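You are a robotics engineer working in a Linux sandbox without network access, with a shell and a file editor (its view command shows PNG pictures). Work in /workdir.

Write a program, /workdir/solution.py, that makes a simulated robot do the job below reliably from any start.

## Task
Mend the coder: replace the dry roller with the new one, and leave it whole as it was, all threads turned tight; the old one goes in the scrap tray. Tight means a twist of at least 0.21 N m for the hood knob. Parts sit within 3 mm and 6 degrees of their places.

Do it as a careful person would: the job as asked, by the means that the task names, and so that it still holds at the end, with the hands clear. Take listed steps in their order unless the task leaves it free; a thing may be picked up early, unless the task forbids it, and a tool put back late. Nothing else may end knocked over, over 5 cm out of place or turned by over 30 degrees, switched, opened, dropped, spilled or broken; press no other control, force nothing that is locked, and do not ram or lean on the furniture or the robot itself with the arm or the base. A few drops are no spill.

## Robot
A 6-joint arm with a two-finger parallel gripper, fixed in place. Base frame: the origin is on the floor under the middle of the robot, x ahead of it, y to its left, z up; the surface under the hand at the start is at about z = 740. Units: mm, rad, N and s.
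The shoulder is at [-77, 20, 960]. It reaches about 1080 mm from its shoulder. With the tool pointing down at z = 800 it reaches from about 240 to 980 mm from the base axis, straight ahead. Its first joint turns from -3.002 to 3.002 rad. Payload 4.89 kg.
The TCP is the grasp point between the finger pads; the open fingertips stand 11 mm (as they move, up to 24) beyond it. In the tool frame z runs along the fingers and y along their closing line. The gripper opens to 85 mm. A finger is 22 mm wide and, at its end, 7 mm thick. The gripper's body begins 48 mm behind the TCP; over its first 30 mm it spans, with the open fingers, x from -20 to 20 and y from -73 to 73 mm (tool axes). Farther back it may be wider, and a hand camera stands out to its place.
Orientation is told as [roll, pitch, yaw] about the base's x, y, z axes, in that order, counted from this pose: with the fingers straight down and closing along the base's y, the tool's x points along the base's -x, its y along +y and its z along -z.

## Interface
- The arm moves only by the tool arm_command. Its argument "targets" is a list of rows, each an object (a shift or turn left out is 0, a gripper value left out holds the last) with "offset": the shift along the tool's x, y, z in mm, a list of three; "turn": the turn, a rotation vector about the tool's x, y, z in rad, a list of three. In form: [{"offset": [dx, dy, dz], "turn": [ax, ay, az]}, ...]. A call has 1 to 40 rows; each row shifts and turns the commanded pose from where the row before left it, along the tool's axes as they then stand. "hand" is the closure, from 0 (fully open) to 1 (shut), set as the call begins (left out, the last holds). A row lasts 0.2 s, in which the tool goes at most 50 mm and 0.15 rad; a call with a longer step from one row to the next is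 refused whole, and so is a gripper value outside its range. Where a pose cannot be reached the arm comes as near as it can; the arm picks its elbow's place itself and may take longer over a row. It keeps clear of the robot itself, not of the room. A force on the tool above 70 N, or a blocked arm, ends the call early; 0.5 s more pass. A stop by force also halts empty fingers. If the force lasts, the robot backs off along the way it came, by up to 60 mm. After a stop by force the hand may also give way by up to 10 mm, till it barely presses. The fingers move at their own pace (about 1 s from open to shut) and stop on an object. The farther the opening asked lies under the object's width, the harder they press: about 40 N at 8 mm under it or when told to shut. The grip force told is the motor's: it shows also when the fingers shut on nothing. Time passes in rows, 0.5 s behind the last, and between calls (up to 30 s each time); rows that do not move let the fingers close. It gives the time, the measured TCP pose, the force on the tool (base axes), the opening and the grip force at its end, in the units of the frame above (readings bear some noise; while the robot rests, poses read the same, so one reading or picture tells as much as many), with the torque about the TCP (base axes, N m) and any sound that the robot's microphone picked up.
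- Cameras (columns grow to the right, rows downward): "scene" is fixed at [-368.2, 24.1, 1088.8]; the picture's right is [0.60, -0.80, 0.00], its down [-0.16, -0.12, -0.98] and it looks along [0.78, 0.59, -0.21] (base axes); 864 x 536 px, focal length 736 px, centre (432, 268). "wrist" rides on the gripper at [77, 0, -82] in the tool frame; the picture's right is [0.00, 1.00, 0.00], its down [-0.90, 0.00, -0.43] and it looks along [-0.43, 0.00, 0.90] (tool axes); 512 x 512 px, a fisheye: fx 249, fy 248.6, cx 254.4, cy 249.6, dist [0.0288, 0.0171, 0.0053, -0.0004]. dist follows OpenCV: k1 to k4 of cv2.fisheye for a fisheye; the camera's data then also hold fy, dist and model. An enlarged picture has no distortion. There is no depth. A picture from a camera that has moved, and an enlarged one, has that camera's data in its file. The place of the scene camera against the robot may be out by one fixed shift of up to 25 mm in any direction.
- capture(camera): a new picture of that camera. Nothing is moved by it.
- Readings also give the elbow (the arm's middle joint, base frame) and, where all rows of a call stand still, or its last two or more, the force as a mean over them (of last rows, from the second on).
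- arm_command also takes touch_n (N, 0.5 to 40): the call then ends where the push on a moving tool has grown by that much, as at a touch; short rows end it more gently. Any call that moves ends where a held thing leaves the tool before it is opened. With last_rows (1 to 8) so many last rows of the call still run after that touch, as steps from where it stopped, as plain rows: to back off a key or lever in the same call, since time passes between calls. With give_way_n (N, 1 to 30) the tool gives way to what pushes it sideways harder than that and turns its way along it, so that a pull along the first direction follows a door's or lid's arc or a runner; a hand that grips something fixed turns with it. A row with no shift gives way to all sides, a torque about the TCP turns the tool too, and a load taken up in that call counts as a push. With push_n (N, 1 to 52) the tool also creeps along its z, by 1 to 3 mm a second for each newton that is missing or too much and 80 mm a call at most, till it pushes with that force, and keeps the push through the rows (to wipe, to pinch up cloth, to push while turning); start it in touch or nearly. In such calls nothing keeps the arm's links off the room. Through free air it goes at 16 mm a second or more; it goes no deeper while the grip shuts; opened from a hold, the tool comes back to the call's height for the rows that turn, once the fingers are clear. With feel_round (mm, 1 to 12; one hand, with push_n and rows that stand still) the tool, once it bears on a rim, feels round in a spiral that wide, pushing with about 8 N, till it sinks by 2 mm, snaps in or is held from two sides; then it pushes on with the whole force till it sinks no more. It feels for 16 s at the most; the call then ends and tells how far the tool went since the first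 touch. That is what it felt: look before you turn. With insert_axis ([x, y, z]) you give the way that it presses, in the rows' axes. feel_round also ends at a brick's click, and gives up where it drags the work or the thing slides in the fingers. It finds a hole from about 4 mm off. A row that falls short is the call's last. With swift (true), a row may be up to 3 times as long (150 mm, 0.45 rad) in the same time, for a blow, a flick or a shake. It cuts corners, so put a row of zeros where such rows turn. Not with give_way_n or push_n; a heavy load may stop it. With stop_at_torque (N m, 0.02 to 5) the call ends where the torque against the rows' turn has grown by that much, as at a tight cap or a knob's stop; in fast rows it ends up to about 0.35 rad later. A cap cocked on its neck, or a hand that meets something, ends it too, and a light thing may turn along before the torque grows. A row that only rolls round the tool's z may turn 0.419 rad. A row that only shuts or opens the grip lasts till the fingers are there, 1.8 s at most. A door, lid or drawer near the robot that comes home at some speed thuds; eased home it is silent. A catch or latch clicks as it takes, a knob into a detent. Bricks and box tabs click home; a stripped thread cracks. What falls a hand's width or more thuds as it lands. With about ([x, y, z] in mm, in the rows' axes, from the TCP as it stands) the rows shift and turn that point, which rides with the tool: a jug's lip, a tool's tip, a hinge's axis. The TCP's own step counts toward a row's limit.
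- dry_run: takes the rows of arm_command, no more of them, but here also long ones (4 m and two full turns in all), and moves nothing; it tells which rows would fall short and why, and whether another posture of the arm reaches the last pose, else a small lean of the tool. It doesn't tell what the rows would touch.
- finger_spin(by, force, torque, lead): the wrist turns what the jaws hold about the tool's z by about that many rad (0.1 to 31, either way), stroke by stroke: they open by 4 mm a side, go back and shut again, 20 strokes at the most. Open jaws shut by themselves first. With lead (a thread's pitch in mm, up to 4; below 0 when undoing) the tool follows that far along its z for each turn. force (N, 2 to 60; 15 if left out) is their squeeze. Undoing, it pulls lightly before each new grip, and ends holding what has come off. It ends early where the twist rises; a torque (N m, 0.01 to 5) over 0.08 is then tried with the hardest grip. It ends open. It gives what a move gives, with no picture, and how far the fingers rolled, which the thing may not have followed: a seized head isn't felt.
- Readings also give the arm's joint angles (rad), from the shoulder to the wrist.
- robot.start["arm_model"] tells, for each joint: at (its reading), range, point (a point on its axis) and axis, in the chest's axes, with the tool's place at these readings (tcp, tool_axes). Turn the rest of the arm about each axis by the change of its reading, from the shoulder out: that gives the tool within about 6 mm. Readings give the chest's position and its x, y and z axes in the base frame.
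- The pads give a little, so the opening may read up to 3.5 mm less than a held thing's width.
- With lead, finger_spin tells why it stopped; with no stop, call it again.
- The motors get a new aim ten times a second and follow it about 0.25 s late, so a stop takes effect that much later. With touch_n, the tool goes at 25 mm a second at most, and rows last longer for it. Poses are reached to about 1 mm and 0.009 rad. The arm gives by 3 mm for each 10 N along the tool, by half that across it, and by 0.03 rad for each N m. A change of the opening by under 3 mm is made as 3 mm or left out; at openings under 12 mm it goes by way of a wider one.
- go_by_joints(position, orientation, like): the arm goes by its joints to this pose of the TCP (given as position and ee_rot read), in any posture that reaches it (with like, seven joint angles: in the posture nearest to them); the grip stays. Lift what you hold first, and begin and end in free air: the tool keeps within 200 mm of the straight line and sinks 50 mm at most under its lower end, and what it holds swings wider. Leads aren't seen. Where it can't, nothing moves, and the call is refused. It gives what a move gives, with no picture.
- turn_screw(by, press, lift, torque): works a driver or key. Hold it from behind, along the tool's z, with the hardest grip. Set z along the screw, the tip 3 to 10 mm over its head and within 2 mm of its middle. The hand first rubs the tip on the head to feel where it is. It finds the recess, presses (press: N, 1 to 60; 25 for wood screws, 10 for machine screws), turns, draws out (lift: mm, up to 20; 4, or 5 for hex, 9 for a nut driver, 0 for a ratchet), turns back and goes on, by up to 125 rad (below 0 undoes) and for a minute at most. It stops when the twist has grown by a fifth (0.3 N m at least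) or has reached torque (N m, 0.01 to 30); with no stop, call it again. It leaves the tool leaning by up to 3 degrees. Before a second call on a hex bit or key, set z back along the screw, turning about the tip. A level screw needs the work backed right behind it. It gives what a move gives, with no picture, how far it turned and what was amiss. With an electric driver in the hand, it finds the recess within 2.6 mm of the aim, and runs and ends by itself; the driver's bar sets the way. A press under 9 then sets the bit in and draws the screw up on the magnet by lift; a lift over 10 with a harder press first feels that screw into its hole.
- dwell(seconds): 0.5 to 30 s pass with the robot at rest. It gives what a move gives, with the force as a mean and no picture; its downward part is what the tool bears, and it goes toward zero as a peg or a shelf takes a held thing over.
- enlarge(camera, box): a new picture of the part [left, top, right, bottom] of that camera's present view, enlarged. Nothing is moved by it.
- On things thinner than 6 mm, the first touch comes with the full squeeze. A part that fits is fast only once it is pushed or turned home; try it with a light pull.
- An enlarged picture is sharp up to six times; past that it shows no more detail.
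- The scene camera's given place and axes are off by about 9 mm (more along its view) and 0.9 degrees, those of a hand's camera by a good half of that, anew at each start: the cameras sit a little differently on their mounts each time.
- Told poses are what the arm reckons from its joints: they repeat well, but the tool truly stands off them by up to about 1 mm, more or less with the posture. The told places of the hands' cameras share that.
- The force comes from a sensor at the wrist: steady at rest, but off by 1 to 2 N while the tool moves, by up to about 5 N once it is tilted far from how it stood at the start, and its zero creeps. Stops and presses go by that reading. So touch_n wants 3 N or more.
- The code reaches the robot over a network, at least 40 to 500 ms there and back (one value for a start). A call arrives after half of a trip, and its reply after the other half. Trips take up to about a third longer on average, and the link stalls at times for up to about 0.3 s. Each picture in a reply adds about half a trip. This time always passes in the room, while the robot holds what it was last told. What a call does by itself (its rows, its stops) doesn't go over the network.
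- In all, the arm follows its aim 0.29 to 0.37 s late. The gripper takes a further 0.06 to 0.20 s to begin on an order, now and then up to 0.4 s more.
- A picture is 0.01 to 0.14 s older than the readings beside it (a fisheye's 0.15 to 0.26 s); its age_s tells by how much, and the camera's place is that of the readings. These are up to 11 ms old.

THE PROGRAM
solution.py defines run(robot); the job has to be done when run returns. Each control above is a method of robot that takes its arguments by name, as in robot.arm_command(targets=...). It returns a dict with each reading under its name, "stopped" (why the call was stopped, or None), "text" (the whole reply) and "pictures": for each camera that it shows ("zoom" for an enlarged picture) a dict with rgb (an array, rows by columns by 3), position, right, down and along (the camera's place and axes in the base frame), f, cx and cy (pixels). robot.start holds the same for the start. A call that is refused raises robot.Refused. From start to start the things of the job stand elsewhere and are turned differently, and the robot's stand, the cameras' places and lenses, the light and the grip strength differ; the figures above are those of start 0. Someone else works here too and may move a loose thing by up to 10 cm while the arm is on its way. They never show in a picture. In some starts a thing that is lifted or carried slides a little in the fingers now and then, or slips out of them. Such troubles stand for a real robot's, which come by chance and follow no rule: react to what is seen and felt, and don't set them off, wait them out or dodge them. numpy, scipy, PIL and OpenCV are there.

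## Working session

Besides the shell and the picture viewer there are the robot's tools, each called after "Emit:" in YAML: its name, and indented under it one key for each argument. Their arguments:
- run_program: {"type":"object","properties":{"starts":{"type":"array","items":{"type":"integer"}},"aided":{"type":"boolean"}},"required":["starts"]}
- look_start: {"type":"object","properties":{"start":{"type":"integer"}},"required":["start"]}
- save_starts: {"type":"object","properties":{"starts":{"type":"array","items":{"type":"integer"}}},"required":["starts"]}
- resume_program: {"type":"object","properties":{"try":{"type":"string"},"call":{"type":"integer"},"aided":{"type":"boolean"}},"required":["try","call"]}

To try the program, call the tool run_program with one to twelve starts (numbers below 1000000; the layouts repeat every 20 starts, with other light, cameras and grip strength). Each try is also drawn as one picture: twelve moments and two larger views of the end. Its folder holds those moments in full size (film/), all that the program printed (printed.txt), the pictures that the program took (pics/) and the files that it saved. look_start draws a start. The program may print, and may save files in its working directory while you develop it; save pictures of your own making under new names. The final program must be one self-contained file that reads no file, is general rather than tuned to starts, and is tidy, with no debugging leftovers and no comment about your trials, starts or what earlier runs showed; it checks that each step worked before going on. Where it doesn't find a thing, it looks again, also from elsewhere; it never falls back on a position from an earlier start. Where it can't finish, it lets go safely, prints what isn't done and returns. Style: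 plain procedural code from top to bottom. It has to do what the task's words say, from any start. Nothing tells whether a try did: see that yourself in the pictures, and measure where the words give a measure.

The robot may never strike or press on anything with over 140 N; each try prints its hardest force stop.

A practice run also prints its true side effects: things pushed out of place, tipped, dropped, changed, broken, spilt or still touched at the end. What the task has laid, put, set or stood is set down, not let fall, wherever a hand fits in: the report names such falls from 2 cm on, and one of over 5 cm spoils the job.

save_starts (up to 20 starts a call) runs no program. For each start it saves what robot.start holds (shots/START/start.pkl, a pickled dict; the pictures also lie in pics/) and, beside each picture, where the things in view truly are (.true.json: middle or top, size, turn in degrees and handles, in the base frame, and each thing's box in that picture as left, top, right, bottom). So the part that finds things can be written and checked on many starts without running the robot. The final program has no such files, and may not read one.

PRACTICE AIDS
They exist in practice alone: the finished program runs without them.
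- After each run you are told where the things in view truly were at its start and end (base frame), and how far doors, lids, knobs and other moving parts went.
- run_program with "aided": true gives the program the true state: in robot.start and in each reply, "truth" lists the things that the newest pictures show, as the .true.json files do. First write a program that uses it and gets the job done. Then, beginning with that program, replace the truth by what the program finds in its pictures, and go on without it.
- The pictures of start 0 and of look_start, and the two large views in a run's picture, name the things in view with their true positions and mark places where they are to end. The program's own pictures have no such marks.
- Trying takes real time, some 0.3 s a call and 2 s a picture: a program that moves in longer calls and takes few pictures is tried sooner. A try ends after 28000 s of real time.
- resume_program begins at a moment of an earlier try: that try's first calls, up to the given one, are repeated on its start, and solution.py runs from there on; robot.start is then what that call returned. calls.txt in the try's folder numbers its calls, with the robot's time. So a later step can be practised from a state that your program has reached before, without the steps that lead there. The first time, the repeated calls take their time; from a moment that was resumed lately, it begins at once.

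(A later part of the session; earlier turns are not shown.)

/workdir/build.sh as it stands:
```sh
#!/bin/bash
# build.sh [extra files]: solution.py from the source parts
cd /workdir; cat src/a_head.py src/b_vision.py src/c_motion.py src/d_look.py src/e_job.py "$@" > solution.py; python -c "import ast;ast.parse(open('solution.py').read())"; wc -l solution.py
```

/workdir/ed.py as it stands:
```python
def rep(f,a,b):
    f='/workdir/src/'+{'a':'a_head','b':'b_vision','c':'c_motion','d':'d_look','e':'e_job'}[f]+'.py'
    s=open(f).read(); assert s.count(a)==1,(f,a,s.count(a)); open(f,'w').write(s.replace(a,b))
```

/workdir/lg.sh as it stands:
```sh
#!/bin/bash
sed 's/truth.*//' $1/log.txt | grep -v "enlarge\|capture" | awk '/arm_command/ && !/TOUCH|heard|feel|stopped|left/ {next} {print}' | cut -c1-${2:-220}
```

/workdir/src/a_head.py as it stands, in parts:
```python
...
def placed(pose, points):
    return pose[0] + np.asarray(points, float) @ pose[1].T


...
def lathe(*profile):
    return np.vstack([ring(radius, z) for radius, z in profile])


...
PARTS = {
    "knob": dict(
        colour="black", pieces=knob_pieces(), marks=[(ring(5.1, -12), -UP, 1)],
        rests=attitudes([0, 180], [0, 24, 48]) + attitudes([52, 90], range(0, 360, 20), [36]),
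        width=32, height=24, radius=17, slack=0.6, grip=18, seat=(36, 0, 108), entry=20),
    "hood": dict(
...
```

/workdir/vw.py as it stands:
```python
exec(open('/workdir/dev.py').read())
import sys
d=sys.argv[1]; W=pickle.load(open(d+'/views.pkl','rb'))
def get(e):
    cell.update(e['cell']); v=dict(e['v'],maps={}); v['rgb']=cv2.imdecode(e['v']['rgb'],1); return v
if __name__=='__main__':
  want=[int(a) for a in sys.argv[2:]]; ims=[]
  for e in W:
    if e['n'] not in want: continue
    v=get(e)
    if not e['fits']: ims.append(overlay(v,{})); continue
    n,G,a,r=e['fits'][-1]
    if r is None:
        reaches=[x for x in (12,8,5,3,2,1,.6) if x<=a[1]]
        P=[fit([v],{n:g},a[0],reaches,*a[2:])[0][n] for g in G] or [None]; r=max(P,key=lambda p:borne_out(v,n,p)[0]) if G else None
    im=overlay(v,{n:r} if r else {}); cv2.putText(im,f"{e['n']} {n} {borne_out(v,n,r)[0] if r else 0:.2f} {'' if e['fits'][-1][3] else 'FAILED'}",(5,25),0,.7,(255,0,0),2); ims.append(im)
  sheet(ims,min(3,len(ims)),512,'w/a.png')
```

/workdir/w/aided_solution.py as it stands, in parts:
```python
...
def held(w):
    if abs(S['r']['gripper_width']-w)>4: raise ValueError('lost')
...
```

```bash
cd /workdir && cat > e6.py <<'E'
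from ed import rep
rep('a','pieces=[lathe((17.2, -15.5), (18, -14.7), (18, 14.7), (17.2, 15.5))]','pieces=[lathe((17, -15), (18, -14), (18, 14), (17, 15))]')
rep('a','''    return placed(pose, np.vstack(PARTS[name]["pieces"]))''','''    return placed(pose, np.vstack(PARTS[name]["pieces"] + [mark for mark, _, _ in PARTS[name]["marks"]]))''')
rep('a','''# pieces: convex solids about the part's middle. marks: flat spots of another shade, as
# (outline, the way it faces, 1 if it has more of the part's colour or -1 if less). rests: the ways it can lie. slack: how far an edge
# may lie off. grip: how far beyond the TCP its middle is held. seat: its middle's place in
# the coder's frame. entry: how far over the seat it is clear of spindle and stud.
''','''# pieces: convex solids about the part's middle.
# marks: flat spots as (outline, the way it faces, 1 if deeper in the part's colour or -1 if not of it).
# rests: the ways it can lie.
# slack: how far an edge may lie off in a picture.
# grip: how far beyond the TCP its middle is held.
# seat: its middle's place in the coder's frame.
# entry: how far over the seat it is clear of spindle and stud.
''')
E
python e6.py; python t17.py 'runs/020_*' 2>&1 | tail -40
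```

```text
ok  start1 165 dry roller 262 true tilt 90 level 90 [0.9 0.5 0.9] 0.9 0.2s
ok  start11 65 knob 324 true tilt 90 loose 90 [ 2.1 -0.2  2.3] 0.74 1.2s
ok  start13 250 knob 261 true tilt 180 level 180 [-1.   0.4 -0.6] 0.78 0.6s
ok  start13 284 knob 263 true tilt 90 level 90 [-0.2 -0.1 -1.7] 0.82 0.7s
ok  start14 131 dry roller 263 true tilt 180 level 0 [ 0.8  1.  -0.4] 1.0 0.2s
BAD start14 162 dry roller 257 true tilt 180 level 0 [ 2.6  0.8 -4.4] 0.78 0.2s
ok  start14 193 new roller 295 true tilt 90 level 90 [ 2.4  2.3 -0.4] 0.82 0.2s
ok  start2 49 knob 262 true tilt 180 loose 175 [ 0.4 -0.  -2.7] 0.84 1.2s
ok  start2 261 hood 260 true tilt 90 level 90 [ 0.4 -0.6 -0. ] 1.0 0.8s
ok  start2 291 hood 251 true tilt 90 level 90 [ 0.1 -0.8  0.1] 0.99 0.8s
ok  start2 304 hood 242 true tilt 90 level 90 [ 0.4 -1.3  0. ] 0.98 0.7s
ok  start3 216 cap 277 true tilt 180 level 180 [2.1 0.4 0.2] 0.97 0.3s
ok  start3 247 cap 267 true tilt 90 level 90 [ 1.3 -0.7  0.2] 1.0 0.3s
ok  start4 99 cap 280 true tilt 180 level 180 [1.8 0.8 0.3] 0.99 0.3s
ok  start4 229 cap 267 true tilt 90 level 90 [0.8 0.9 0.3] 1.0 0.3s
ok  start4 346 cap 271 true tilt 180 level 180 [0.8 0.5 0.3] 0.94 0.3s
BAD start5 72 hood 243 true tilt 38 loose -1   2.5s
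BAD start5 78 hood 335 true tilt 38 loose 76 [-3.7 -3.  13.6] 0.68 3.2s
ok  start6 99 cap 280 true tilt 180 level 180 [0.8 1.2 0.1] 0.99 0.2s
ok  start6 136 dry roller 329 true tilt 90 loose 88 [3.6 0.6 0.8] 0.69 0.5s
BAD start6 169 dry roller 628 true tilt 90 loose -1   0.5s
BAD start6 260 dry roller 508 true tilt 90 loose 87 [ 6.8  0.1 -2.4] 0.87 0.5s
ok  start6 426 dry roller 257 true tilt 90 level 90 [0.7 0.8 0.1] 0.91 0.2s
ok  start8 240 cap 261 true tilt 180 level 180 [1.3 1.  0.6] 1.0 0.2s
ok  start8 343 cap 270 true tilt 180 level 180 [1.3 1.2 0.6] 0.96 0.2s
ok  start8 445 cap 272 true tilt 180 level 180 [1.4 1.9 0.6] 0.98 0.3s
ok  start9 167 new roller 333 true tilt 180 level 0 [ 2.7 -1.4  0.3] 0.81 0.2s
ok  start9 170 new roller 261 true tilt 180 level 0 [ 0.5 -0.6  0.3] 1.0 0.2s
57
```

```bash
cd /workdir && ./build.sh harness.py && python -m pyflakes solution.py 2>&1 | head
```

```text
1194 solution.py
python3.13: No module named pyflakes
```

Emit:
run_program:
  starts: [1,6]
  aided: true

```text
start 1: the program ran to its end; ended at 764 s after 281 calls; force stops 0; side effects: none; picture: runs/021_start1/film.png
truly, at the start (base frame, mm): new roller middle [591.0, 330.0, 756.0], turned 138.0 degrees; amber hood middle [675.0, 344.0, 806.0], turned -45.0 degrees; hood knob middle [700.0, 318.0, 848.0], turned -45.0 degrees; scrap tray top [450.0, 385.0, 744.0], turned -21.0 degrees; scrap tray middle [450.0, 385.0, 755.0], turned -21.0 degrees
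truly, at the end (base frame, mm): amber hood middle [675.0, 344.0, 806.0], turned -45.0 degrees; hood knob middle [700.0, 318.0, 848.0], turned -26.0 degrees; dry roller middle [450.0, 385.0, 760.0], turned 69.0 degrees; scrap tray top [450.0, 385.0, 744.0], turned -21.0 degrees; leaflet middle [865.0, 470.0, 873.0], turned -51.0 degrees; scrap tray middle [450.0, 385.0, 755.0], turned -21.0 degrees
The coder is mended.

start 6: the program ran to its end; ended at 777 s after 287 calls; force stops 0; side effects: none; picture: runs/021_start6/film.png
truly, at the start (base frame, mm): new roller middle [732.0, 143.0, 756.0], turned -15.0 degrees; amber hood middle [710.0, 308.0, 806.0], turned -45.0 degrees; hood knob middle [735.0, 283.0, 848.0], turned -45.0 degrees; scrap tray top [594.0, 521.0, 744.0], turned -46.0 degrees; scrap tray middle [594.0, 521.0, 755.0], turned -46.0 degrees
truly, at the end (base frame, mm): amber hood middle [710.0, 308.0, 806.0], turned -45.0 degrees; hood knob middle [735.0, 283.0, 848.0], turned -119.0 degrees; dry roller middle [593.0, 518.0, 760.0], turned 44.0 degrees; scrap tray top [594.0, 521.0, 744.0], turned -46.0 degrees; leaflet middle [915.0, 487.0, 873.0], turned -40.0 degrees; scrap tray middle [594.0, 521.0, 755.0], turned -46.0 degrees
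The coder is mended.
```

```bash
cd /workdir && ./lg.sh runs/021_start1 190 | head -230
```

```text
measure_coder
   patches -> [[660.0, 355.0, 836.0]]
   fit 7 hood 6 from [675.2 345.7 806. ][-50.   0.   0.] -> [674.1 344.9 804.6][134.7  -0.    0. ] 0.88 0.1s
   fit 7 knob 4 from [648.8 370.5 846.6][134.7  -0.    0. ] -> None  0.1s
   fit 7 knob 4 from [699.5 319.4 846.6][-45.3   0.   -0. ] -> [701.4 319.5 843.5][-62.1   0.   -0. ] 0.82 0.1s
   fit 10 hood 6 from [671.4 342.2 806. ][130.   0.   0.] -> [672.9 343.3 804.8][135.   0.  -0.] 0.97 0.2s
   fit 10 knob 4 from [647.4 368.7 846.8][135.   0.  -0.] -> None  0.1s
   fit 10 knob 4 from [698.3 317.8 846.8][-45.  -0.   0.] -> [698.4 318.  847.2][-63.  -0.   0.] 1.00 0.1s
   fit 13 hood 6 from [676.8 342.2 806. ][-40.   0.   0.] -> [676.3 342.7 804.7][-45.   0.  -0.] 0.85 0.2s
   fit 13 knob 4 from [701.7 317.3 846.7][-45.   0.  -0.] -> [702.7 316.1 845.3][-63.1   0.    0. ] 0.90 0.1s
      18 arm_command {'touch_n': 4} t 26.5 [699.5, 317.7, 884.6] [-0.002, 0.002, 0.78] F [-0.1, 0.1, 1.1] T [0.0, -0.04, 0.02] w 0.0 j7 -0.508 ['stopped in row 6: TOUCH']
   felt_top -> 860.92
   coder [674.7 342.9 740.9][-45.1   0.    0. ] [ 0.37 -2.62 -2.91 -0.01 -0.01 -0.  ]
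take_off knob
locate knob
   fit 23 knob 4 from [700.3 317.3 848.9][-63.   0.   0.] -> [700.5 317.7 848.9][-63.3   0.   -0. ] 0.98 0.2s
take knob [700.5 317.7 848.9][-63.3   0.   -0. ]
   choose_grip -> [0.78,0]
   fit 26 knob 4 from [700.5 317.7 848.9][-63.3   0.   -0. ] -> [700.6 317.7 848.9][-63.3   0.    0. ] 0.99 0.2s
   fit 28 knob 4 from [700.6 317.7 848.9][-63.3   0.    0. ] -> [700.7 318.  848.9][-63.4   0.   -0. ] 0.99 0.2s
   fit 30 knob 4 from [700.7 318.  848.9][-63.4   0.   -0. ] -> [700.6 318.  849. ][-63.2   0.    0. ] 1.00 0.1s
      31 finger_spin {'by': -25, 'force': 20, 'lead': -1.25} t 109.3 [700.0, 317.8, 872.0] [-0.002, -0.001, 2.871] F [-0.2, -0.11, 0.02] T [0.02, -0.03, -0.01] w 48.4 j7 -2.599 ['fingers rol
      33 finger_spin {'by': -25, 'force': 20, 'lead': -1.25} t 175.4 [700.0, 317.6, 874.1] [-0.005, 0.007, 2.869] F [-0.29, -0.3, 0.16] T [0.04, -0.03, -0.02] w 48.4 j7 -2.599 ['fingers roll
      35 finger_spin {'by': -25, 'force': 20, 'lead': -1.25} t 239.0 [700.2, 317.6, 881.1] [0.004, 0.002, 2.869] F [-0.1, -0.1, -0.4] T [-0.01, -0.02, -0.02] w 32.5 j7 -2.597 ['fingers rolle
park
   fit 41 knob 4 from [675.  342.9 906.8][135.2   0.1  -0.2] -> [675.3 343.3 906.5][167.5   0.1   0.1] 0.88 0.1s
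   hold True [-0.5 -0.  18.9] lean 0.0
lower_onto [644.6  170.   740.92] 0 1.31
   fit 45 knob 4 from [644.8 170.2 906.8][-162.6    0.     0.2] -> [645.  170.  906.4][-162.3    0.     0.2] 0.87 0.1s
   hold True [-0.4 -0.3 19.3] lean 0.0
   fit 47 knob 4 from [645.2 170.4 777.2][-162.3    0.     0.2] -> [645.  170.4 777.4][-161.5   -0.2    0.5] 0.95 0.1s
   hold True [-0.4 -0.1 19.1] lean 0.0
      48 arm_command {'touch_n': 4} t 260.3 [644.2, 170.2, 772.7] [-0.002, 0.0, 1.311] F [-0.3, -0.1, 0.7] T [0.02, -0.06, 0.01] w 31.7 j7 -1.25 ['stopped in row 5: TOUCH']
take_off hood
locate hood
   fit 54 hood 1 from [674.7 342.9 806.9][-45.1   0.    0. ] -> [675.7 343.4 807. ][-45.1  -0.   -0. ] 0.93 0.0s
take hood [675.7 343.4 807. ][-45.1  -0.   -0. ]
   choose_grip -> [-0.79,0]
   fit 57 hood 1 from [675.7 343.4 807. ][-45.1  -0.   -0. ] -> [674.4 342.8 806.9][-45.1  -0.   -0. ] 0.95 0.0s
   fit 59 hood 1 from [674.4 342.8 806.9][-45.1  -0.   -0. ] -> [675.3 342.  806.9][-45.1  -0.   -0. ] 0.83 0.0s
   fit 61 hood 1 from [675.3 342.  806.9][-45.1  -0.   -0. ] -> None  0.0s
   fit 61 hood 1 from [675.3 342.  806.9][-45.1  -0.   -0. ] -> [674.5 342.9 807.9][-45.1  -0.5   0.1] 0.87 0.0s
park
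   fit 68 hood 1 from [673.  342.5 901.7][45.1 -0.1  0.1] -> [673.  341.5 901.7][45.5 -0.5  0.1] 0.90 0.0s
   hold True [ 2.  -0.4 24.2] lean 0.0
lower_onto [770.3  104.6  740.92] 0 0.78
   fit 72 hood 1 from [771.3 104.3 901.1][45.5 -0.5  0.1] -> [771.6 104.  901.5][45.2 -0.5  0.1] 0.92 0.0s
   hold True [ 2.  -0.9 23.8] lean 0.0
   fit 74 hood 1 from [771.2 104.7 796.4][45.2 -0.5  0.1] -> [770.8 104.7 792.2][38.3  0.9  6.5] 0.93 0.0s
   hold True [ 2.2 -0.6 28. ] lean 0.0
      75 arm_command {'touch_n': 4} t 301.2 [772.3, 106.7, 802.0] [0.002, 0.002, 0.784] F [-0.4, -0.4, 0.0] T [0.05, -0.13, -0.01] w 55.9 j7 -0.822 ['stopped in row 3: TOUCH']
take_off cap
locate cap
   fit 81 cap 2 from [670.5 347.1 822.9][-45.1   0.    0. ] -> [670.7 347.8 823. ][-45.4  -0.   -0. ] 1.00 0.0s
take cap [670.7 347.8 823. ][-45.4  -0.   -0. ]
   choose_grip -> [-0.79,0]
   fit 84 cap 2 from [670.7 347.8 823. ][-45.4  -0.   -0. ] -> [670.5 346.7 823. ][-45.4   0.   -0. ] 1.00 0.0s
   fit 86 cap 2 from [670.5 346.7 823. ][-45.4   0.   -0. ] -> [670.6 346.7 823.1][-45.4   0.   -0. ] 1.00 0.0s
   fit 88 cap 2 from [670.6 346.7 823.1][-45.4   0.   -0. ] -> [670.6 346.9 823.1][-45.5   0.   -0. ] 0.97 0.0s
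      90 arm_command {} t 323.6 [671.1, 346.7, 861.6] [0.002, -0.002, -0.784] F [-0.38, -0.2, -0.06] T [0.03, -0.07, -0.02] w 22.1 j7 1.108 ['heard: pop']
park
   fit 95 cap 2 from [673.9 342.2 907.3][43.9  0.3 -0. ] -> [673.6 341.4 908.1][43.9  0.3 -0. ] 0.93 0.0s
   hold True [ 1.5 -0.7 17.8] lean 0.0
lower_onto [566.   236.6  740.92] 0 1.83
   fit 99 cap 2 from [566.  236.3 907.8][104.1   0.1  -0. ] -> [565.7 236.5 908. ][102.9   0.1  -0. ] 0.92 0.0s
   hold True [ 1.3 -0.4 17.6] lean 0.0
   fit 101 cap 2 from [565.8 236.8 772.7][102.9   0.1  -0. ] -> [565.7 236.8 772.5][102.   0.  -0.] 0.93 0.0s
   hold True [ 1.2 -0.3 17.8] lean 0.0
      102 arm_command {'touch_n': 4} t 342.7 [565.1, 237.9, 765.9] [0.0, 0.0, 1.829] F [-1.0, -0.2, 2.4] T [0.02, -0.06, 0.0] w 22.1 j7 -1.632 ['stopped in row 4: TOUCH']
scrap dry roller
locate tray
   patches -> [[451.0, 387.0, 762.0], [653.0, 397.0, 762.0]]
   fit 109 tray 16 from [668.2 408.1 755.9][130.   0.   0.] -> None  0.3s
   fit 110 tray 16 from [449.6 383.5 755.9][160.   0.   0.] -> [451.  385.5 755.9][158.7  -0.   -0. ] 0.83 0.3s
   fit 113 tray 1 from [451.  385.5 755.9][158.7  -0.   -0. ] -> [450.5 384.4 755.9][158.6  -0.   -0. ] 1.00 0.0s
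locate dry roller
   fit 116 dry roller 1 from [670.5 347.1 798.9][-45.1   0.    0. ] -> [671.3 347.9 798.9][-45.8  -0.    0. ] 0.89 0.0s
take dry roller [671.3 347.9 798.9][-45.8  -0.    0. ]
   choose_grip -> [-0.79,0]
   fit 119 dry roller 1 from [671.3 347.9 798.9][-45.8  -0.    0. ] -> [670.9 346.5 799. ][-43.7  -0.    0. ] 0.79 0.0s
   fit 121 dry roller 1 from [670.9 346.5 799. ][-43.7  -0.    0. ] -> None  0.0s
   fit 121 dry roller 1 from [670.9 346.5 799. ][-43.7  -0.    0. ] -> [670.5 347.  800.1][144.8   2.3 169.6] 0.81 0.0s
   fit 123 dry roller 1 from [670.5 347.  800.1][144.8   2.3 169.6] -> [670.5 347.2 800.1][146.7   2.3 169.6] 0.76 0.0s
locate tray
   fit 130 tray 1 from [450.5 384.4 755.9][158.6  -0.   -0. ] -> [450.5 384.4 756. ][158.6   0.   -0. ] 0.91 0.0s
lower_onto [450.47 384.42 755.99] 4 1.20
   fit 132 dry roller 1 from [450.1 384.9 909.5][-114.6    2.1 -175.6] -> [450.4 384.7 909.2][-115.8    2.2 -175.6] 0.98 0.0s
   hold True [ 0.4 -0.7 16.8] lean 0.0
   fit 134 dry roller 1 from [450.4 384.2 785.9][-114.5    2.2 -176.8] -> [450.5 384.9 785.3][-114.4    2.7 -177.5] 0.99 0.0s
   hold True [-0.3 -0.5 17.4] lean 0.0
      135 arm_command {'touch_n': 4} t 391.0 [450.0, 385.2, 778.7] [-0.002, 0.002, 1.196] F [-0.3, -0.2, 0.7] T [0.02, -0.05, 0.0] w 35.9 j7 -0.661 ['stopped in row 5: TOUCH']
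locate tray
   fit 141 tray 1 from [450.5 384.4 756. ][158.6   0.   -0. ] -> [450.7 384.7 756.1][158.6   0.   -0. ] 1.00 0.0s
locate dry roller
   fit 144 dry roller 1 from [450.6 385.3 760.9][68.1  0.   0. ] -> [450.6 384.8 760.9][70.4  0.   0. ] 0.77 0.0s
put_on new roller
locate new roller
   patches -> [[592.0, 331.0, 763.0], [644.0, 172.0, 763.0], [751.0, 382.0, 763.0], [748.0, 597.0, 763.0], [832.0, 638.0, 763.0], [1029.0, 708.0, 763.0], [746.0, 376.0, 763.0]]
   fit 148 new roller 10 from [750.1 381.4 758.9][140.  90.   0.] -> None  0.1s
   fit 149 new roller 10 from [591.9 331.3 756.9][0. 0. 0.] -> [591.3 330.6 756.9][ 0.2 -0.   0. ] 0.91 0.1s
   fit 152 new roller 1 from [591.3 330.6 756.9][ 0.2 -0.   0. ] -> [591.3 330.1 756.9][ 1. -0.  0.] 0.91 0.0s
take new roller [591.3 330.1 756.9][ 1. -0.  0.]
   choose_grip -> [0.78,0]
   fit 157 new roller 1 from [591.3 330.1 756.9][ 1. -0.  0.] -> [591.2 330.1 757. ][ 2. -0.  0.] 0.93 0.0s
   fit 159 new roller 1 from [591.2 330.1 757. ][ 2. -0.  0.] -> [590.8 329.7 757. ][ 3.3 -0.   0. ] 0.89 0.0s
   fit 161 new roller 1 from [590.8 329.7 757. ][ 3.3 -0.   0. ] -> None  0.0s
   fit 161 new roller 1 from [590.8 329.7 757. ][ 3.3 -0.   0. ] -> None  0.0s
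   fit 161 new roller 1 from [590.8 329.7 757. ][ 3.3 -0.   0. ] -> [591.  329.6 757. ][ 2.9 -0.   0. ] 0.63 0.0s
seat new roller
   fit 166 new roller 1 from [591.6 329.4 907.7][ 2.9 -0.   0. ] -> [590.8 329.1 909.5][-135.2    1.3  137.9] 0.94 0.0s
   hold True [ 1.2 -0.1 16. ] lean 0.0
   seating_pose -> [[671.43 346.28 814.87],[-0.79,0.00]]
   fit 169 new roller 1 from [670.  347.  847.5][134.9   1.2 137.8] -> [670.1 346.6 842.9][135.8   1.4 137.7] 0.94 0.0s
   hold True [ 0.8 -0.3 20.6] lean 0.0
   seating_pose -> [[671.33 346.74 819.5 ],[-0.79,0.00]]
      171 arm_command {'touch_n': 5} t 435.1 [671.4, 346.9, 853.3] [0.0, 0.0, -0.787] F [-0.5, 0.5, -0.1] T [-0.07, -0.06, -0.01] w 35.6 j7 1.112 ['stopped in row 3: TOUCH']
      172 arm_command {'push_n': 12, 'feel_round': 5} t 443.1 [670.3, 347.7, 821.6] [0.0, -0.003, -0.787] F [-0.46, -0.05, 6.45] T [0.01, -0.03, -0.01] w 35.6 j7 1.114 ['the tool went since 
   fit 178 new roller 1 from [670.5 347.1 798.9][-45.1   0.    0. ] -> [670.1 347.1 798.9][-45.9  -0.    0. ] 0.89 0.0s
put_on cap
locate cap
   fit 181 cap 2 from [565.7 236.8 747.9][102.  -0.   0.] -> [566.  237.  747.9][102.5  -0.   -0. ] 0.95 0.0s
take cap [566.  237.  747.9][102.5  -0.   -0. ]
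   choose_grip -> [6.15,0]
   fit 186 cap 2 from [566.  237.  747.9][102.5  -0.   -0. ] -> [565.8 236.  748. ][101.6  -0.    0. ] 0.98 0.1s
   fit 188 cap 2 from [565.8 236.  748. ][101.6  -0.    0. ] -> [565.9 236.2 748. ][101.3  -0.    0. ] 0.99 0.0s
   fit 190 cap 2 from [565.9 236.2 748. ][101.3  -0.    0. ] -> [565.7 236.1 748.1][100.8  -0.    0. ] 0.96 0.1s
seat cap
   fit 195 cap 2 from [565.5 236.2 907.1][100.8  -0.2   0.1] -> [565.3 235.3 907.1][99.6 -0.2  0.2] 0.93 0.0s
   hold True [ 0.2 -0.4 19. ] lean 0.0
   seating_pose -> [[670.91 347.3  841.92],[-0.79,0.00]]
   fit 198 cap 2 from [670.2 347.3 838.8][62.3  0.   0.2] -> [670.1 347.4 839.1][62.7  0.   0.3] 0.93 0.0s
   hold True [ 0.3 -0.4 18.7] lean 0.0
   seating_pose -> [[671.01 347.18 841.6 ],[-0.79,0.00]]
      200 arm_command {'touch_n': 5} t 483.1 [670.8, 347.1, 842.1] [-0.004, -0.004, -0.783] F [-0.4, -0.8, -1.1] T [-0.08, -0.04, 0.01] w 22.1 j7 1.11 ['heard: snap', 'stopped in row 4: TOUC
   fit 206 cap 2 from [670.5 347.1 822.9][-45.1   0.    0. ] -> [670.6 346.8 823. ][-45.5   0.    0. ] 1.00 0.0s
      208 arm_command {'touch_n': 12} t 493.9 [670.5, 347.4, 853.8] [-0.002, 0.0, -0.782] F [-0.6, 0.4, 1.6] T [-0.08, -0.05, 0.01] w 0.0 j7 1.108 ['stopped in row 9: TOUCH']
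   felt_top -> 830.12
put_on hood
locate hood
   fit 213 hood 1 from [771.  104.7 770.9][44.8  0.   0. ] -> [771.9 106.3 770.9][44.7 -0.   0. ] 0.84 0.0s
take hood [771.9 106.3 770.9][44.7 -0.   0. ]
   choose_grip -> [0.78,0]
   fit 218 hood 1 from [771.9 106.3 770.9][44.7 -0.   0. ] -> [771.4 105.8 770.9][44.7 -0.  -0. ] 0.82 0.0s
   fit 220 hood 1 from [771.4 105.8 770.9][44.7 -0.  -0. ] -> [771.7 105.7 771. ][44.6 -0.  -0. ] 0.82 0.0s
   fit 222 hood 1 from [771.7 105.7 771. ][44.6 -0.  -0. ] -> None  0.0s
   fit 222 hood 1 from [771.7 105.7 771. ][44.6 -0.  -0. ] -> [771.6 105.8 772.3][-125.6    0.8  170.3] 0.94 0.0s
seat hood
   fit 227 hood 1 from [771.6 106.  904.1][-112.4    0.9  157.2] -> [771.8 105.6 903.9][-112.4    0.9  157.5] 0.92 0.0s
   hold True [ 0.1 -0.4 22.9] lean 0.0
   seating_pose -> [[675.1  343.03 829.83],[-0.79,0.00]]
   fit 230 hood 1 from [675.  343.2 886.7][ 128.7    1.1 -173.8] -> [675.4 342.8 886.4][-45.2  -0.7  -0.1] 0.78 0.0s
   hold True [-0.5 -0.4 23.2] lean 0.0
   seating_pose -> [[674.69 343.5  830.11],[-0.78,0.00]]
      232 arm_command {'touch_n': 5} t 530.0 [675.3, 343.4, 831.0] [-0.004, -0.002, -0.784] F [-0.3, 0.0, 1.3] T [-0.04, 0.0, 0.0] w 55.9 j7 1.103 ['stopped in row 10: TOUCH']
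   fit 238 hood 1 from [674.7 342.9 806.9][-45.1   0.    0. ] -> [675.5 342.7 806.9][-45.  -0.   0.] 0.96 0.0s
      240 arm_command {'touch_n': 4} t 541.6 [675.5, 342.8, 860.4] [-0.004, -0.002, -0.784] F [-0.1, 0.1, 1.8] T [-0.02, -0.02, -0.01] w 0.0 j7 1.101 ['stopped in row 9: TOUCH']
   felt_top -> 836.72
put_on knob
locate knob
   fit 245 knob 4 from [644.4 170.5 752.9][-161.5    0.    -0. ] -> [645.  170.7 752.9][-161.8    0.    -0. ] 0.80 0.1s
take knob [645.  170.7 752.9][-161.8    0.    -0. ]
   choose_grip -> [0.78,0]
   fit 250 knob 4 from [645.  170.7 752.9][-161.8    0.    -0. ] -> [644.9 170.2 752.9][-162.   -0.   -0.] 0.84 0.2s
   fit 252 knob 4 from [644.9 170.2 752.9][-162.   -0.   -0.] -> [644.9 170.  752.9][-161.8   -0.    -0. ] 0.86 0.2s
   fit 254 knob 4 from [644.9 170.  752.9][-161.8   -0.    -0. ] -> [645.3 170.6 752.9][-162.3    0.    -0. ] 0.98 0.1s
seat knob
   fit 259 knob 4 from [644.8 169.6 908. ][-162.3   -0.    -0.1] -> [644.2 168.9 908.8][-161.9   -0.6    0.2] 1.00 0.1s
   hold True [ 0.3 -0.4 16.9] lean 0.0
   seating_pose -> [[700.04 317.89 872.83],[0.78,0.00]]
   fit 262 knob 4 from [700.1 317.5 876.5][-161.5   -0.2    0.3] -> [699.8 317.2 876.3][-161.6   -0.5    0.5] 1.00 0.1s
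   hold True [ 0.6 -0.5 17.1] lean 0.0
   seating_pose -> [[700.25 318.16 873.03],[0.78,0.00]]
      264 arm_command {'touch_n': 5} t 576.5 [700.1, 317.9, 874.2] [0.0, 0.0, 0.791] F [-0.3, -0.3, 1.4] T [0.05, 0.02, 0.01] w 31.2 j7 -0.518 ['stopped in row 4: TOUCH']
tighten_knob
      267 finger_spin {'by': 25, 'force': 20, 'lead': 1.25, 'torque': 0.35} t 647.5 [700.0, 318.0, 871.5] [0.012, -0.01, -2.349] F [-0.13, 0.04, 0.4] T [-0.03, -0.02, 0.0] w 47.6 j7 2.627 ['
      269 finger_spin {'by': 25, 'force': 20, 'lead': 1.25, 'torque': 0.35} t 714.0 [699.9, 317.9, 869.2] [0.014, -0.011, -2.347] F [-0.03, 0.17, 0.79] T [-0.06, 0.02, -0.01] w 47.6 j7 2.625
      271 finger_spin {'by': 25, 'force': 20, 'lead': 1.25, 'torque': 0.35} t 751.5 [699.9, 317.6, 866.7] [0.01, -0.003, 0.351] F [-0.33, 0.16, 0.85] T [-0.04, -0.03, 0.0] w 47.6 j7 -0.082 [
   fit 276 knob 4 from [700.2 317.4 848.9][-45.1   0.    0. ] -> [700.8 317.5 848.9][-43.7   0.    0. ] 1.00 0.1s
      278 arm_command {'touch_n': 4} t 759.5 [700.7, 317.8, 884.6] [0.002, -0.002, 0.351] F [-0.1, -0.1, 1.8] T [0.02, -0.06, 0.0] w 0.0 j7 -0.079 ['stopped in row 6: TOUCH']
   felt_top -> 860.92
```

View /workdir/runs/021_start1/film.png

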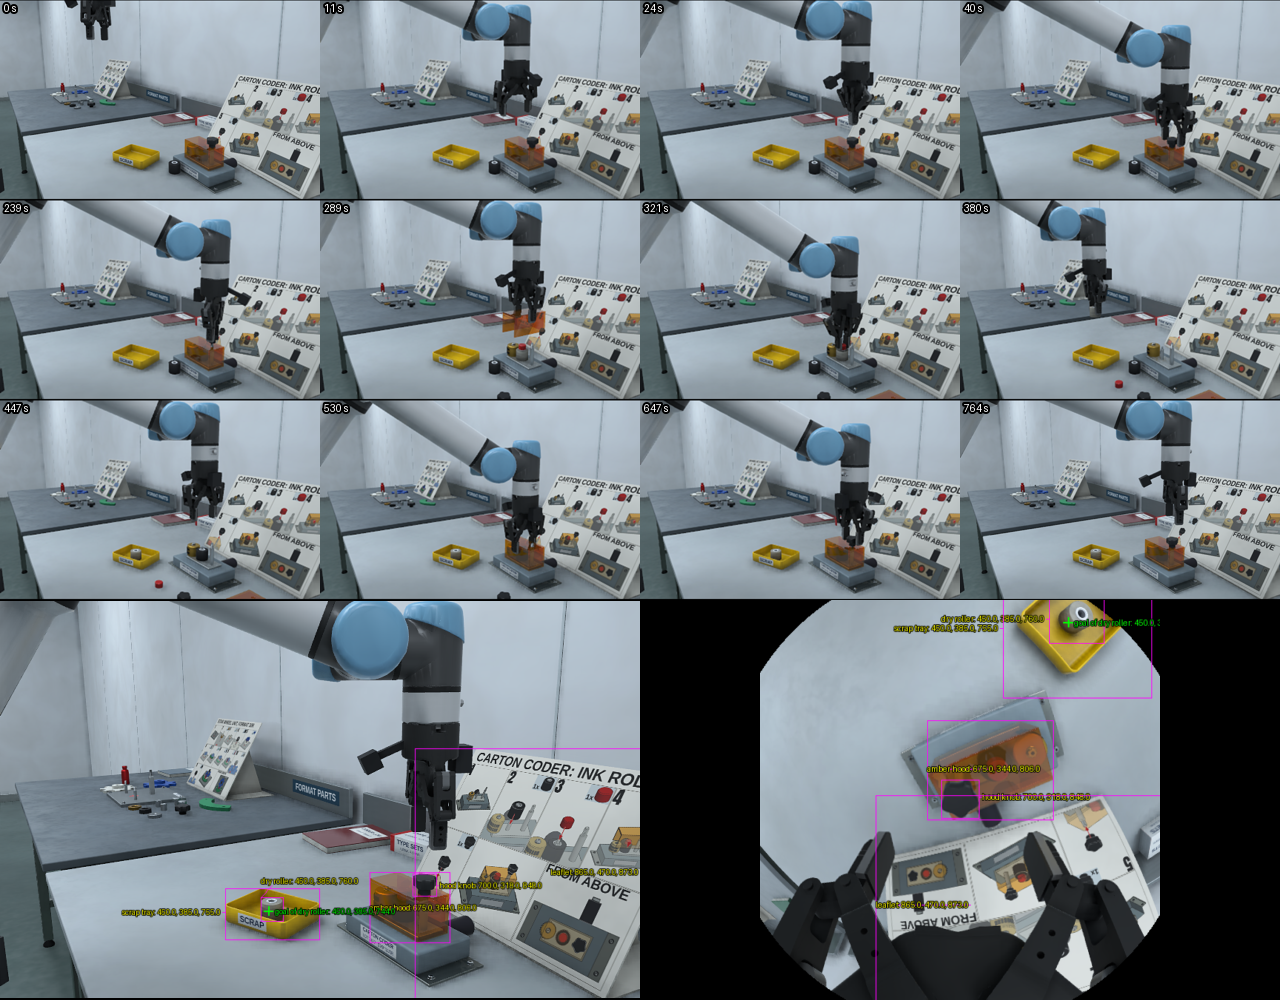

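Emit:
run_program:
  starts: [20,22,23,24,25,27,28,29,30,31,32,33]
  aided: true

```text
start 20: the program ran to its end; ended at 982 s after 386 calls; force stops 0; side effects: none; picture: runs/022_start20/film.png
truly, at the start (base frame, mm): new roller middle [535.0, 526.0, 756.0], turned 106.0 degrees; amber hood middle [384.0, 620.0, 806.0], turned 0.0 degrees; hood knob middle [420.0, 620.0, 848.0], turned 0.0 degrees; dry roller middle [378.0, 620.0, 798.0], turned 0.0 degrees; scrap tray top [65.0, 576.0, 744.0], turned 38.0 degrees
truly, at the end (base frame, mm): new roller middle [378.0, 620.0, 798.0], turned -37.0 degrees; amber hood middle [384.0, 620.0, 806.0], turned 0.0 degrees; hood knob middle [420.0, 620.0, 848.0], turned -72.0 degrees; dry roller middle [67.0, 575.0, 760.0], turned 128.0 degrees; scrap tray top [65.0, 576.0, 744.0], turned 38.0 degrees; leaflet middle [410.0, 856.0, 873.0], turned 2.0 degrees; scrap tray middle [65.0, 576.0, 755.0], turned 38.0 degrees
Trying again: the hood slipped out of the fingers.
Trying again: the hood needs a new grip.
Trying again: the hood needs a new grip.
Trying again: the arm stopped short (None).
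Trying again: the arm stopped short (None).
Trying again: the arm stopped short (None).
Trying again: the hood does not lie as it did.
The coder is mended.

start 22: the program ran to its end; ended at 754 s after 304 calls; force stops 0; side effects: none; picture: runs/022_start22/film.png
truly, at the start (base frame, mm): new roller middle [564.0, -297.0, 756.0], turned -174.0 degrees; amber hood middle [720.0, -284.0, 806.0], turned -90.0 degrees; hood knob middle [720.0, -320.0, 848.0], turned -90.0 degrees; dry roller middle [720.0, -278.0, 798.0], turned -90.0 degrees; scrap tray top [797.0, 8.0, 744.0], turned -112.0 degrees
truly, at the end (base frame, mm): new roller middle [720.0, -278.0, 798.0], turned 140.0 degrees; amber hood middle [720.0, -284.0, 806.0], turned -90.0 degrees; hood knob middle [720.0, -320.0, 848.0], turned -161.0 degrees; dry roller middle [795.0, 7.0, 760.0], turned -22.0 degrees; scrap tray top [797.0, 8.0, 744.0], turned -112.0 degrees; leaflet middle [952.0, -348.0, 873.0], turned -107.0 degrees; scrap tray middle [797.0, 8.0, 755.0], turned -112.0 degrees
Trying again: the cap does not lie as it did.
The coder is mended.

start 23: the program ran to its end; ended at 775 s after 286 calls; force stops 0; side effects: none; picture: runs/022_start23/film.png
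truly, at the start (base frame, mm): new roller middle [576.0, -417.0, 756.0], turned 55.0 degrees; amber hood middle [670.0, -334.0, 806.0], turned -90.0 degrees; hood knob middle [670.0, -370.0, 848.0], turned -90.0 degrees; scrap tray top [515.0, -85.0, 744.0], turned -78.0 degrees; scrap tray middle [515.0, -85.0, 755.0], turned -78.0 degrees
truly, at the end (base frame, mm): amber hood middle [670.0, -334.0, 806.0], turned -90.0 degrees; hood knob middle [670.0, -370.0, 848.0], turned -147.0 degrees; dry roller middle [514.0, -86.0, 760.0], turned 13.0 degrees; scrap tray top [515.0, -85.0, 744.0], turned -78.0 degrees; leaflet middle [911.0, -330.0, 873.0], turned -87.0 degrees; scrap tray middle [515.0, -85.0, 755.0], turned -78.0 degrees
The coder is mended.

start 24: the program ran to its end; ended at 770 s after 283 calls; force stops 0; side effects: none; picture: runs/022_start24/film.png
truly, at the start (base frame, mm): new roller middle [506.0, 512.0, 756.0], turned -119.0 degrees; amber hood middle [484.0, 620.0, 806.0], turned 0.0 degrees; hood knob middle [520.0, 620.0, 848.0], turned 0.0 degrees
truly, at the end (base frame, mm): amber hood middle [484.0, 620.0, 806.0], turned 0.0 degrees; hood knob middle [520.0, 620.0, 848.0], turned -60.0 degrees; dry roller middle [214.0, 709.0, 760.0], turned 111.0 degrees; scrap tray top [214.0, 710.0, 744.0], turned 20.0 degrees; leaflet middle [551.0, 844.0, 873.0], turned 1.0 degrees; scrap tray middle [214.0, 710.0, 755.0], turned 20.0 degrees
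The coder is mended.

start 25: the program ran to its end; ended at 760 s after 281 calls; force stops 0; side effects: none; picture: runs/022_start25/film.png
truly, at the start (base frame, mm): new roller middle [350.0, 403.0, 756.0], turned -111.0 degrees; amber hood middle [334.0, 620.0, 806.0], turned 0.0 degrees; hood knob middle [370.0, 620.0, 848.0], turned 0.0 degrees; scrap tray top [58.0, 589.0, 744.0], turned -18.0 degrees; scrap tray middle [58.0, 589.0, 755.0], turned -18.0 degrees
truly, at the end (base frame, mm): amber hood middle [334.0, 620.0, 806.0], turned 0.0 degrees; hood knob middle [370.0, 620.0, 848.0], turned -69.0 degrees; dry roller middle [58.0, 588.0, 760.0], turned 73.0 degrees; scrap tray top [58.0, 589.0, 744.0], turned -18.0 degrees; leaflet middle [374.0, 860.0, 873.0], turned 5.0 degrees; scrap tray middle [58.0, 589.0, 755.0], turned -18.0 degrees
The coder is mended.

start 27: the program ran to its end; ended at 909 s after 298 calls; force stops 0; side effects: none; picture: runs/022_start27/film.png
truly, at the start (base frame, mm): new roller middle [740.0, 121.0, 756.0], turned 134.0 degrees; amber hood middle [781.0, 238.0, 806.0], turned -45.0 degrees; hood knob middle [806.0, 212.0, 848.0], turned -45.0 degrees; dry roller middle [776.0, 242.0, 798.0], turned -45.0 degrees; scrap tray top [559.0, 389.0, 744.0], turned -80.0 degrees; scrap tray middle [559.0, 389.0, 755.0], turned -80.0 degrees
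truly, at the end (base frame, mm): new roller middle [776.0, 242.0, 798.0], turned -122.0 degrees; amber hood middle [780.0, 238.0, 806.0], turned -45.0 degrees; hood knob middle [806.0, 212.0, 848.0], turned -91.0 degrees; dry roller middle [559.0, 388.0, 760.0], turned 10.0 degrees; scrap tray top [559.0, 389.0, 744.0], turned -80.0 degrees; leaflet middle [935.0, 380.0, 873.0], turned -51.0 degrees; scrap tray middle [559.0, 389.0, 755.0], turned -80.0 degrees
Trying again: the new roller does not lie as it did.
The coder is mended.

start 28: the program ran to its end; ended at 772 s after 462 calls; force stops 0; side effects: none; picture: runs/022_start28/film.png
truly, at the start (base frame, mm): new roller middle [520.0, 580.0, 756.0], turned -174.0 degrees; amber hood middle [384.0, 720.0, 806.0], turned 0.0 degrees; hood knob middle [420.0, 720.0, 848.0], turned 0.0 degrees; scrap tray top [163.0, 553.0, 744.0], turned 8.0 degrees; scrap tray middle [163.0, 553.0, 755.0], turned 8.0 degrees
truly, at the end (base frame, mm): new roller middle [378.0, 720.0, 798.0], turned 97.0 degrees; amber hood middle [649.0, 610.0, 770.0], turned 11.0 degrees; red retaining cap middle [378.0, 720.0, 822.0], turned 82.0 degrees; hood knob middle [386.0, 574.0, 752.0], turned -45.0 degrees; dry roller middle [163.0, 553.0, 760.0], turned 98.0 degrees; scrap tray top [163.0, 553.0, 744.0], turned 8.0 degrees; scrap tray middle [163.0, 553.0, 755.0], turned 8.0 degrees
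Trying again: something is in the way of the hood.
Trying again: the hood slipped out of the fingers.
Trying again: the hood does not lie as it did.
Trying again: the hood needs a new grip.
Trying again: the hood does not lie as it did.
Trying again: the hood slipped out of the fingers.
Trying again: the hood does not lie as it did.
Trying again: the hood needs a new grip.
Trying again: the hood does not lie as it did.
Trying again: the hood slipped out of the fingers.
Trying again: the hood is nowhere to be seen.
Trying again: the hood is nowhere to be seen.
Not done: put the hood on; screw the knob tight.

start 29: the program ran to its end; ended at 901 s after 301 calls; force stops 0; side effects: none; picture: runs/022_start29/film.png
truly, at the start (base frame, mm): new roller middle [688.0, -481.0, 756.0], turned 0.0 degrees; amber hood middle [720.0, -284.0, 806.0], turned -90.0 degrees; hood knob middle [720.0, -320.0, 848.0], turned -90.0 degrees; scrap tray top [681.0, -17.0, 744.0], turned -66.0 degrees
truly, at the end (base frame, mm): amber hood middle [720.0, -284.0, 806.0], turned -90.0 degrees; hood knob middle [720.0, -320.0, 848.0], turned -76.0 degrees; dry roller middle [679.0, -18.0, 760.0], turned 24.0 degrees; scrap tray top [681.0, -17.0, 744.0], turned -66.0 degrees; leaflet middle [946.0, -254.0, 873.0], turned -74.0 degrees; scrap tray middle [681.0, -17.0, 755.0], turned -66.0 degrees
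Trying again: the cap does not lie as it did.
The coder is mended.

start 30: the program ran to its end; ended at 845 s after 314 calls; force stops 0; side effects: none; picture: runs/022_start30/film.png
truly, at the start (base frame, mm): new roller middle [765.0, -112.0, 756.0], turned -52.0 degrees; amber hood middle [670.0, 166.0, 806.0], turned -90.0 degrees; hood knob middle [670.0, 130.0, 848.0], turned -90.0 degrees; scrap tray top [679.0, 477.0, 744.0], turned -67.0 degrees; leaflet middle [911.0, 207.0, 873.0], turned -99.0 degrees; scrap tray middle [679.0, 477.0, 755.0], turned -67.0 degrees
truly, at the end (base frame, mm): amber hood middle [670.0, 166.0, 806.0], turned -90.0 degrees; hood knob middle [670.0, 130.0, 848.0], turned -74.0 degrees; dry roller middle [678.0, 476.0, 760.0], turned 23.0 degrees; scrap tray top [679.0, 477.0, 744.0], turned -67.0 degrees; leaflet middle [911.0, 207.0, 873.0], turned -99.0 degrees; scrap tray middle [679.0, 477.0, 755.0], turned -67.0 degrees
Trying again: the new roller slipped out of the fingers.
The coder is mended.

start 31: the program ran to its end; ended at 799 s after 326 calls; force stops 0; side effects: none; picture: runs/022_start31/film.png
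truly, at the start (base frame, mm): new roller middle [551.0, 101.0, 756.0], turned -109.0 degrees; amber hood middle [710.0, 238.0, 806.0], turned -45.0 degrees; hood knob middle [735.0, 212.0, 848.0], turned -45.0 degrees; scrap tray top [477.0, 264.0, 744.0], turned -85.0 degrees; scrap tray middle [477.0, 264.0, 755.0], turned -85.0 degrees
truly, at the end (base frame, mm): amber hood middle [710.0, 238.0, 806.0], turned -45.0 degrees; hood knob middle [735.0, 212.0, 848.0], turned -47.0 degrees; dry roller middle [478.0, 264.0, 760.0], turned 5.0 degrees; scrap tray top [477.0, 264.0, 744.0], turned -85.0 degrees; leaflet middle [920.0, 333.0, 873.0], turned -51.0 degrees; scrap tray middle [477.0, 264.0, 755.0], turned -85.0 degrees
Trying again: the new roller does not lie as it did.
Trying again: the new roller does not lie as it did.
The coder is mended.

start 32: the program ran to its end; ended at 793 s after 284 calls; force stops 0; side effects: none; picture: runs/022_start32/film.png
truly, at the start (base frame, mm): new roller middle [258.0, 737.0, 756.0], turned -81.0 degrees; amber hood middle [434.0, 670.0, 806.0], turned 0.0 degrees; hood knob middle [470.0, 670.0, 848.0], turned 0.0 degrees; scrap tray top [139.0, 712.0, 744.0], turned 7.0 degrees; scrap tray middle [139.0, 712.0, 755.0], turned 7.0 degrees
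truly, at the end (base frame, mm): amber hood middle [435.0, 670.0, 806.0], turned 0.0 degrees; hood knob middle [470.0, 670.0, 848.0], turned -80.0 degrees; dry roller middle [141.0, 711.0, 760.0], turned 97.0 degrees; scrap tray top [139.0, 713.0, 744.0], turned 7.0 degrees; leaflet middle [379.0, 938.0, 873.0], turned 1.0 degrees; scrap tray middle [139.0, 713.0, 755.0], turned 7.0 degrees
The coder is mended.

start 33: the program ran to its end; ended at 761 s after 284 calls; force stops 0; side effects: none; picture: runs/022_start33/film.png
truly, at the start (base frame, mm): new roller middle [786.0, 89.0, 756.0], turned -51.0 degrees; amber hood middle [675.0, 273.0, 806.0], turned -45.0 degrees; hood knob middle [700.0, 247.0, 848.0], turned -45.0 degrees; scrap tray top [462.0, 382.0, 744.0], turned -42.0 degrees; scrap tray middle [462.0, 382.0, 755.0], turned -42.0 degrees
truly, at the end (base frame, mm): amber hood middle [675.0, 273.0, 806.0], turned -45.0 degrees; hood knob middle [700.0, 247.0, 848.0], turned -120.0 degrees; dry roller middle [462.0, 381.0, 760.0], turned 47.0 degrees; scrap tray top [463.0, 382.0, 744.0], turned -42.0 degrees; leaflet middle [897.0, 464.0, 873.0], turned -45.0 degrees; scrap tray middle [463.0, 382.0, 755.0], turned -42.0 degrees
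Trying again: the hood slipped out of the fingers.
The coder is mended.
```

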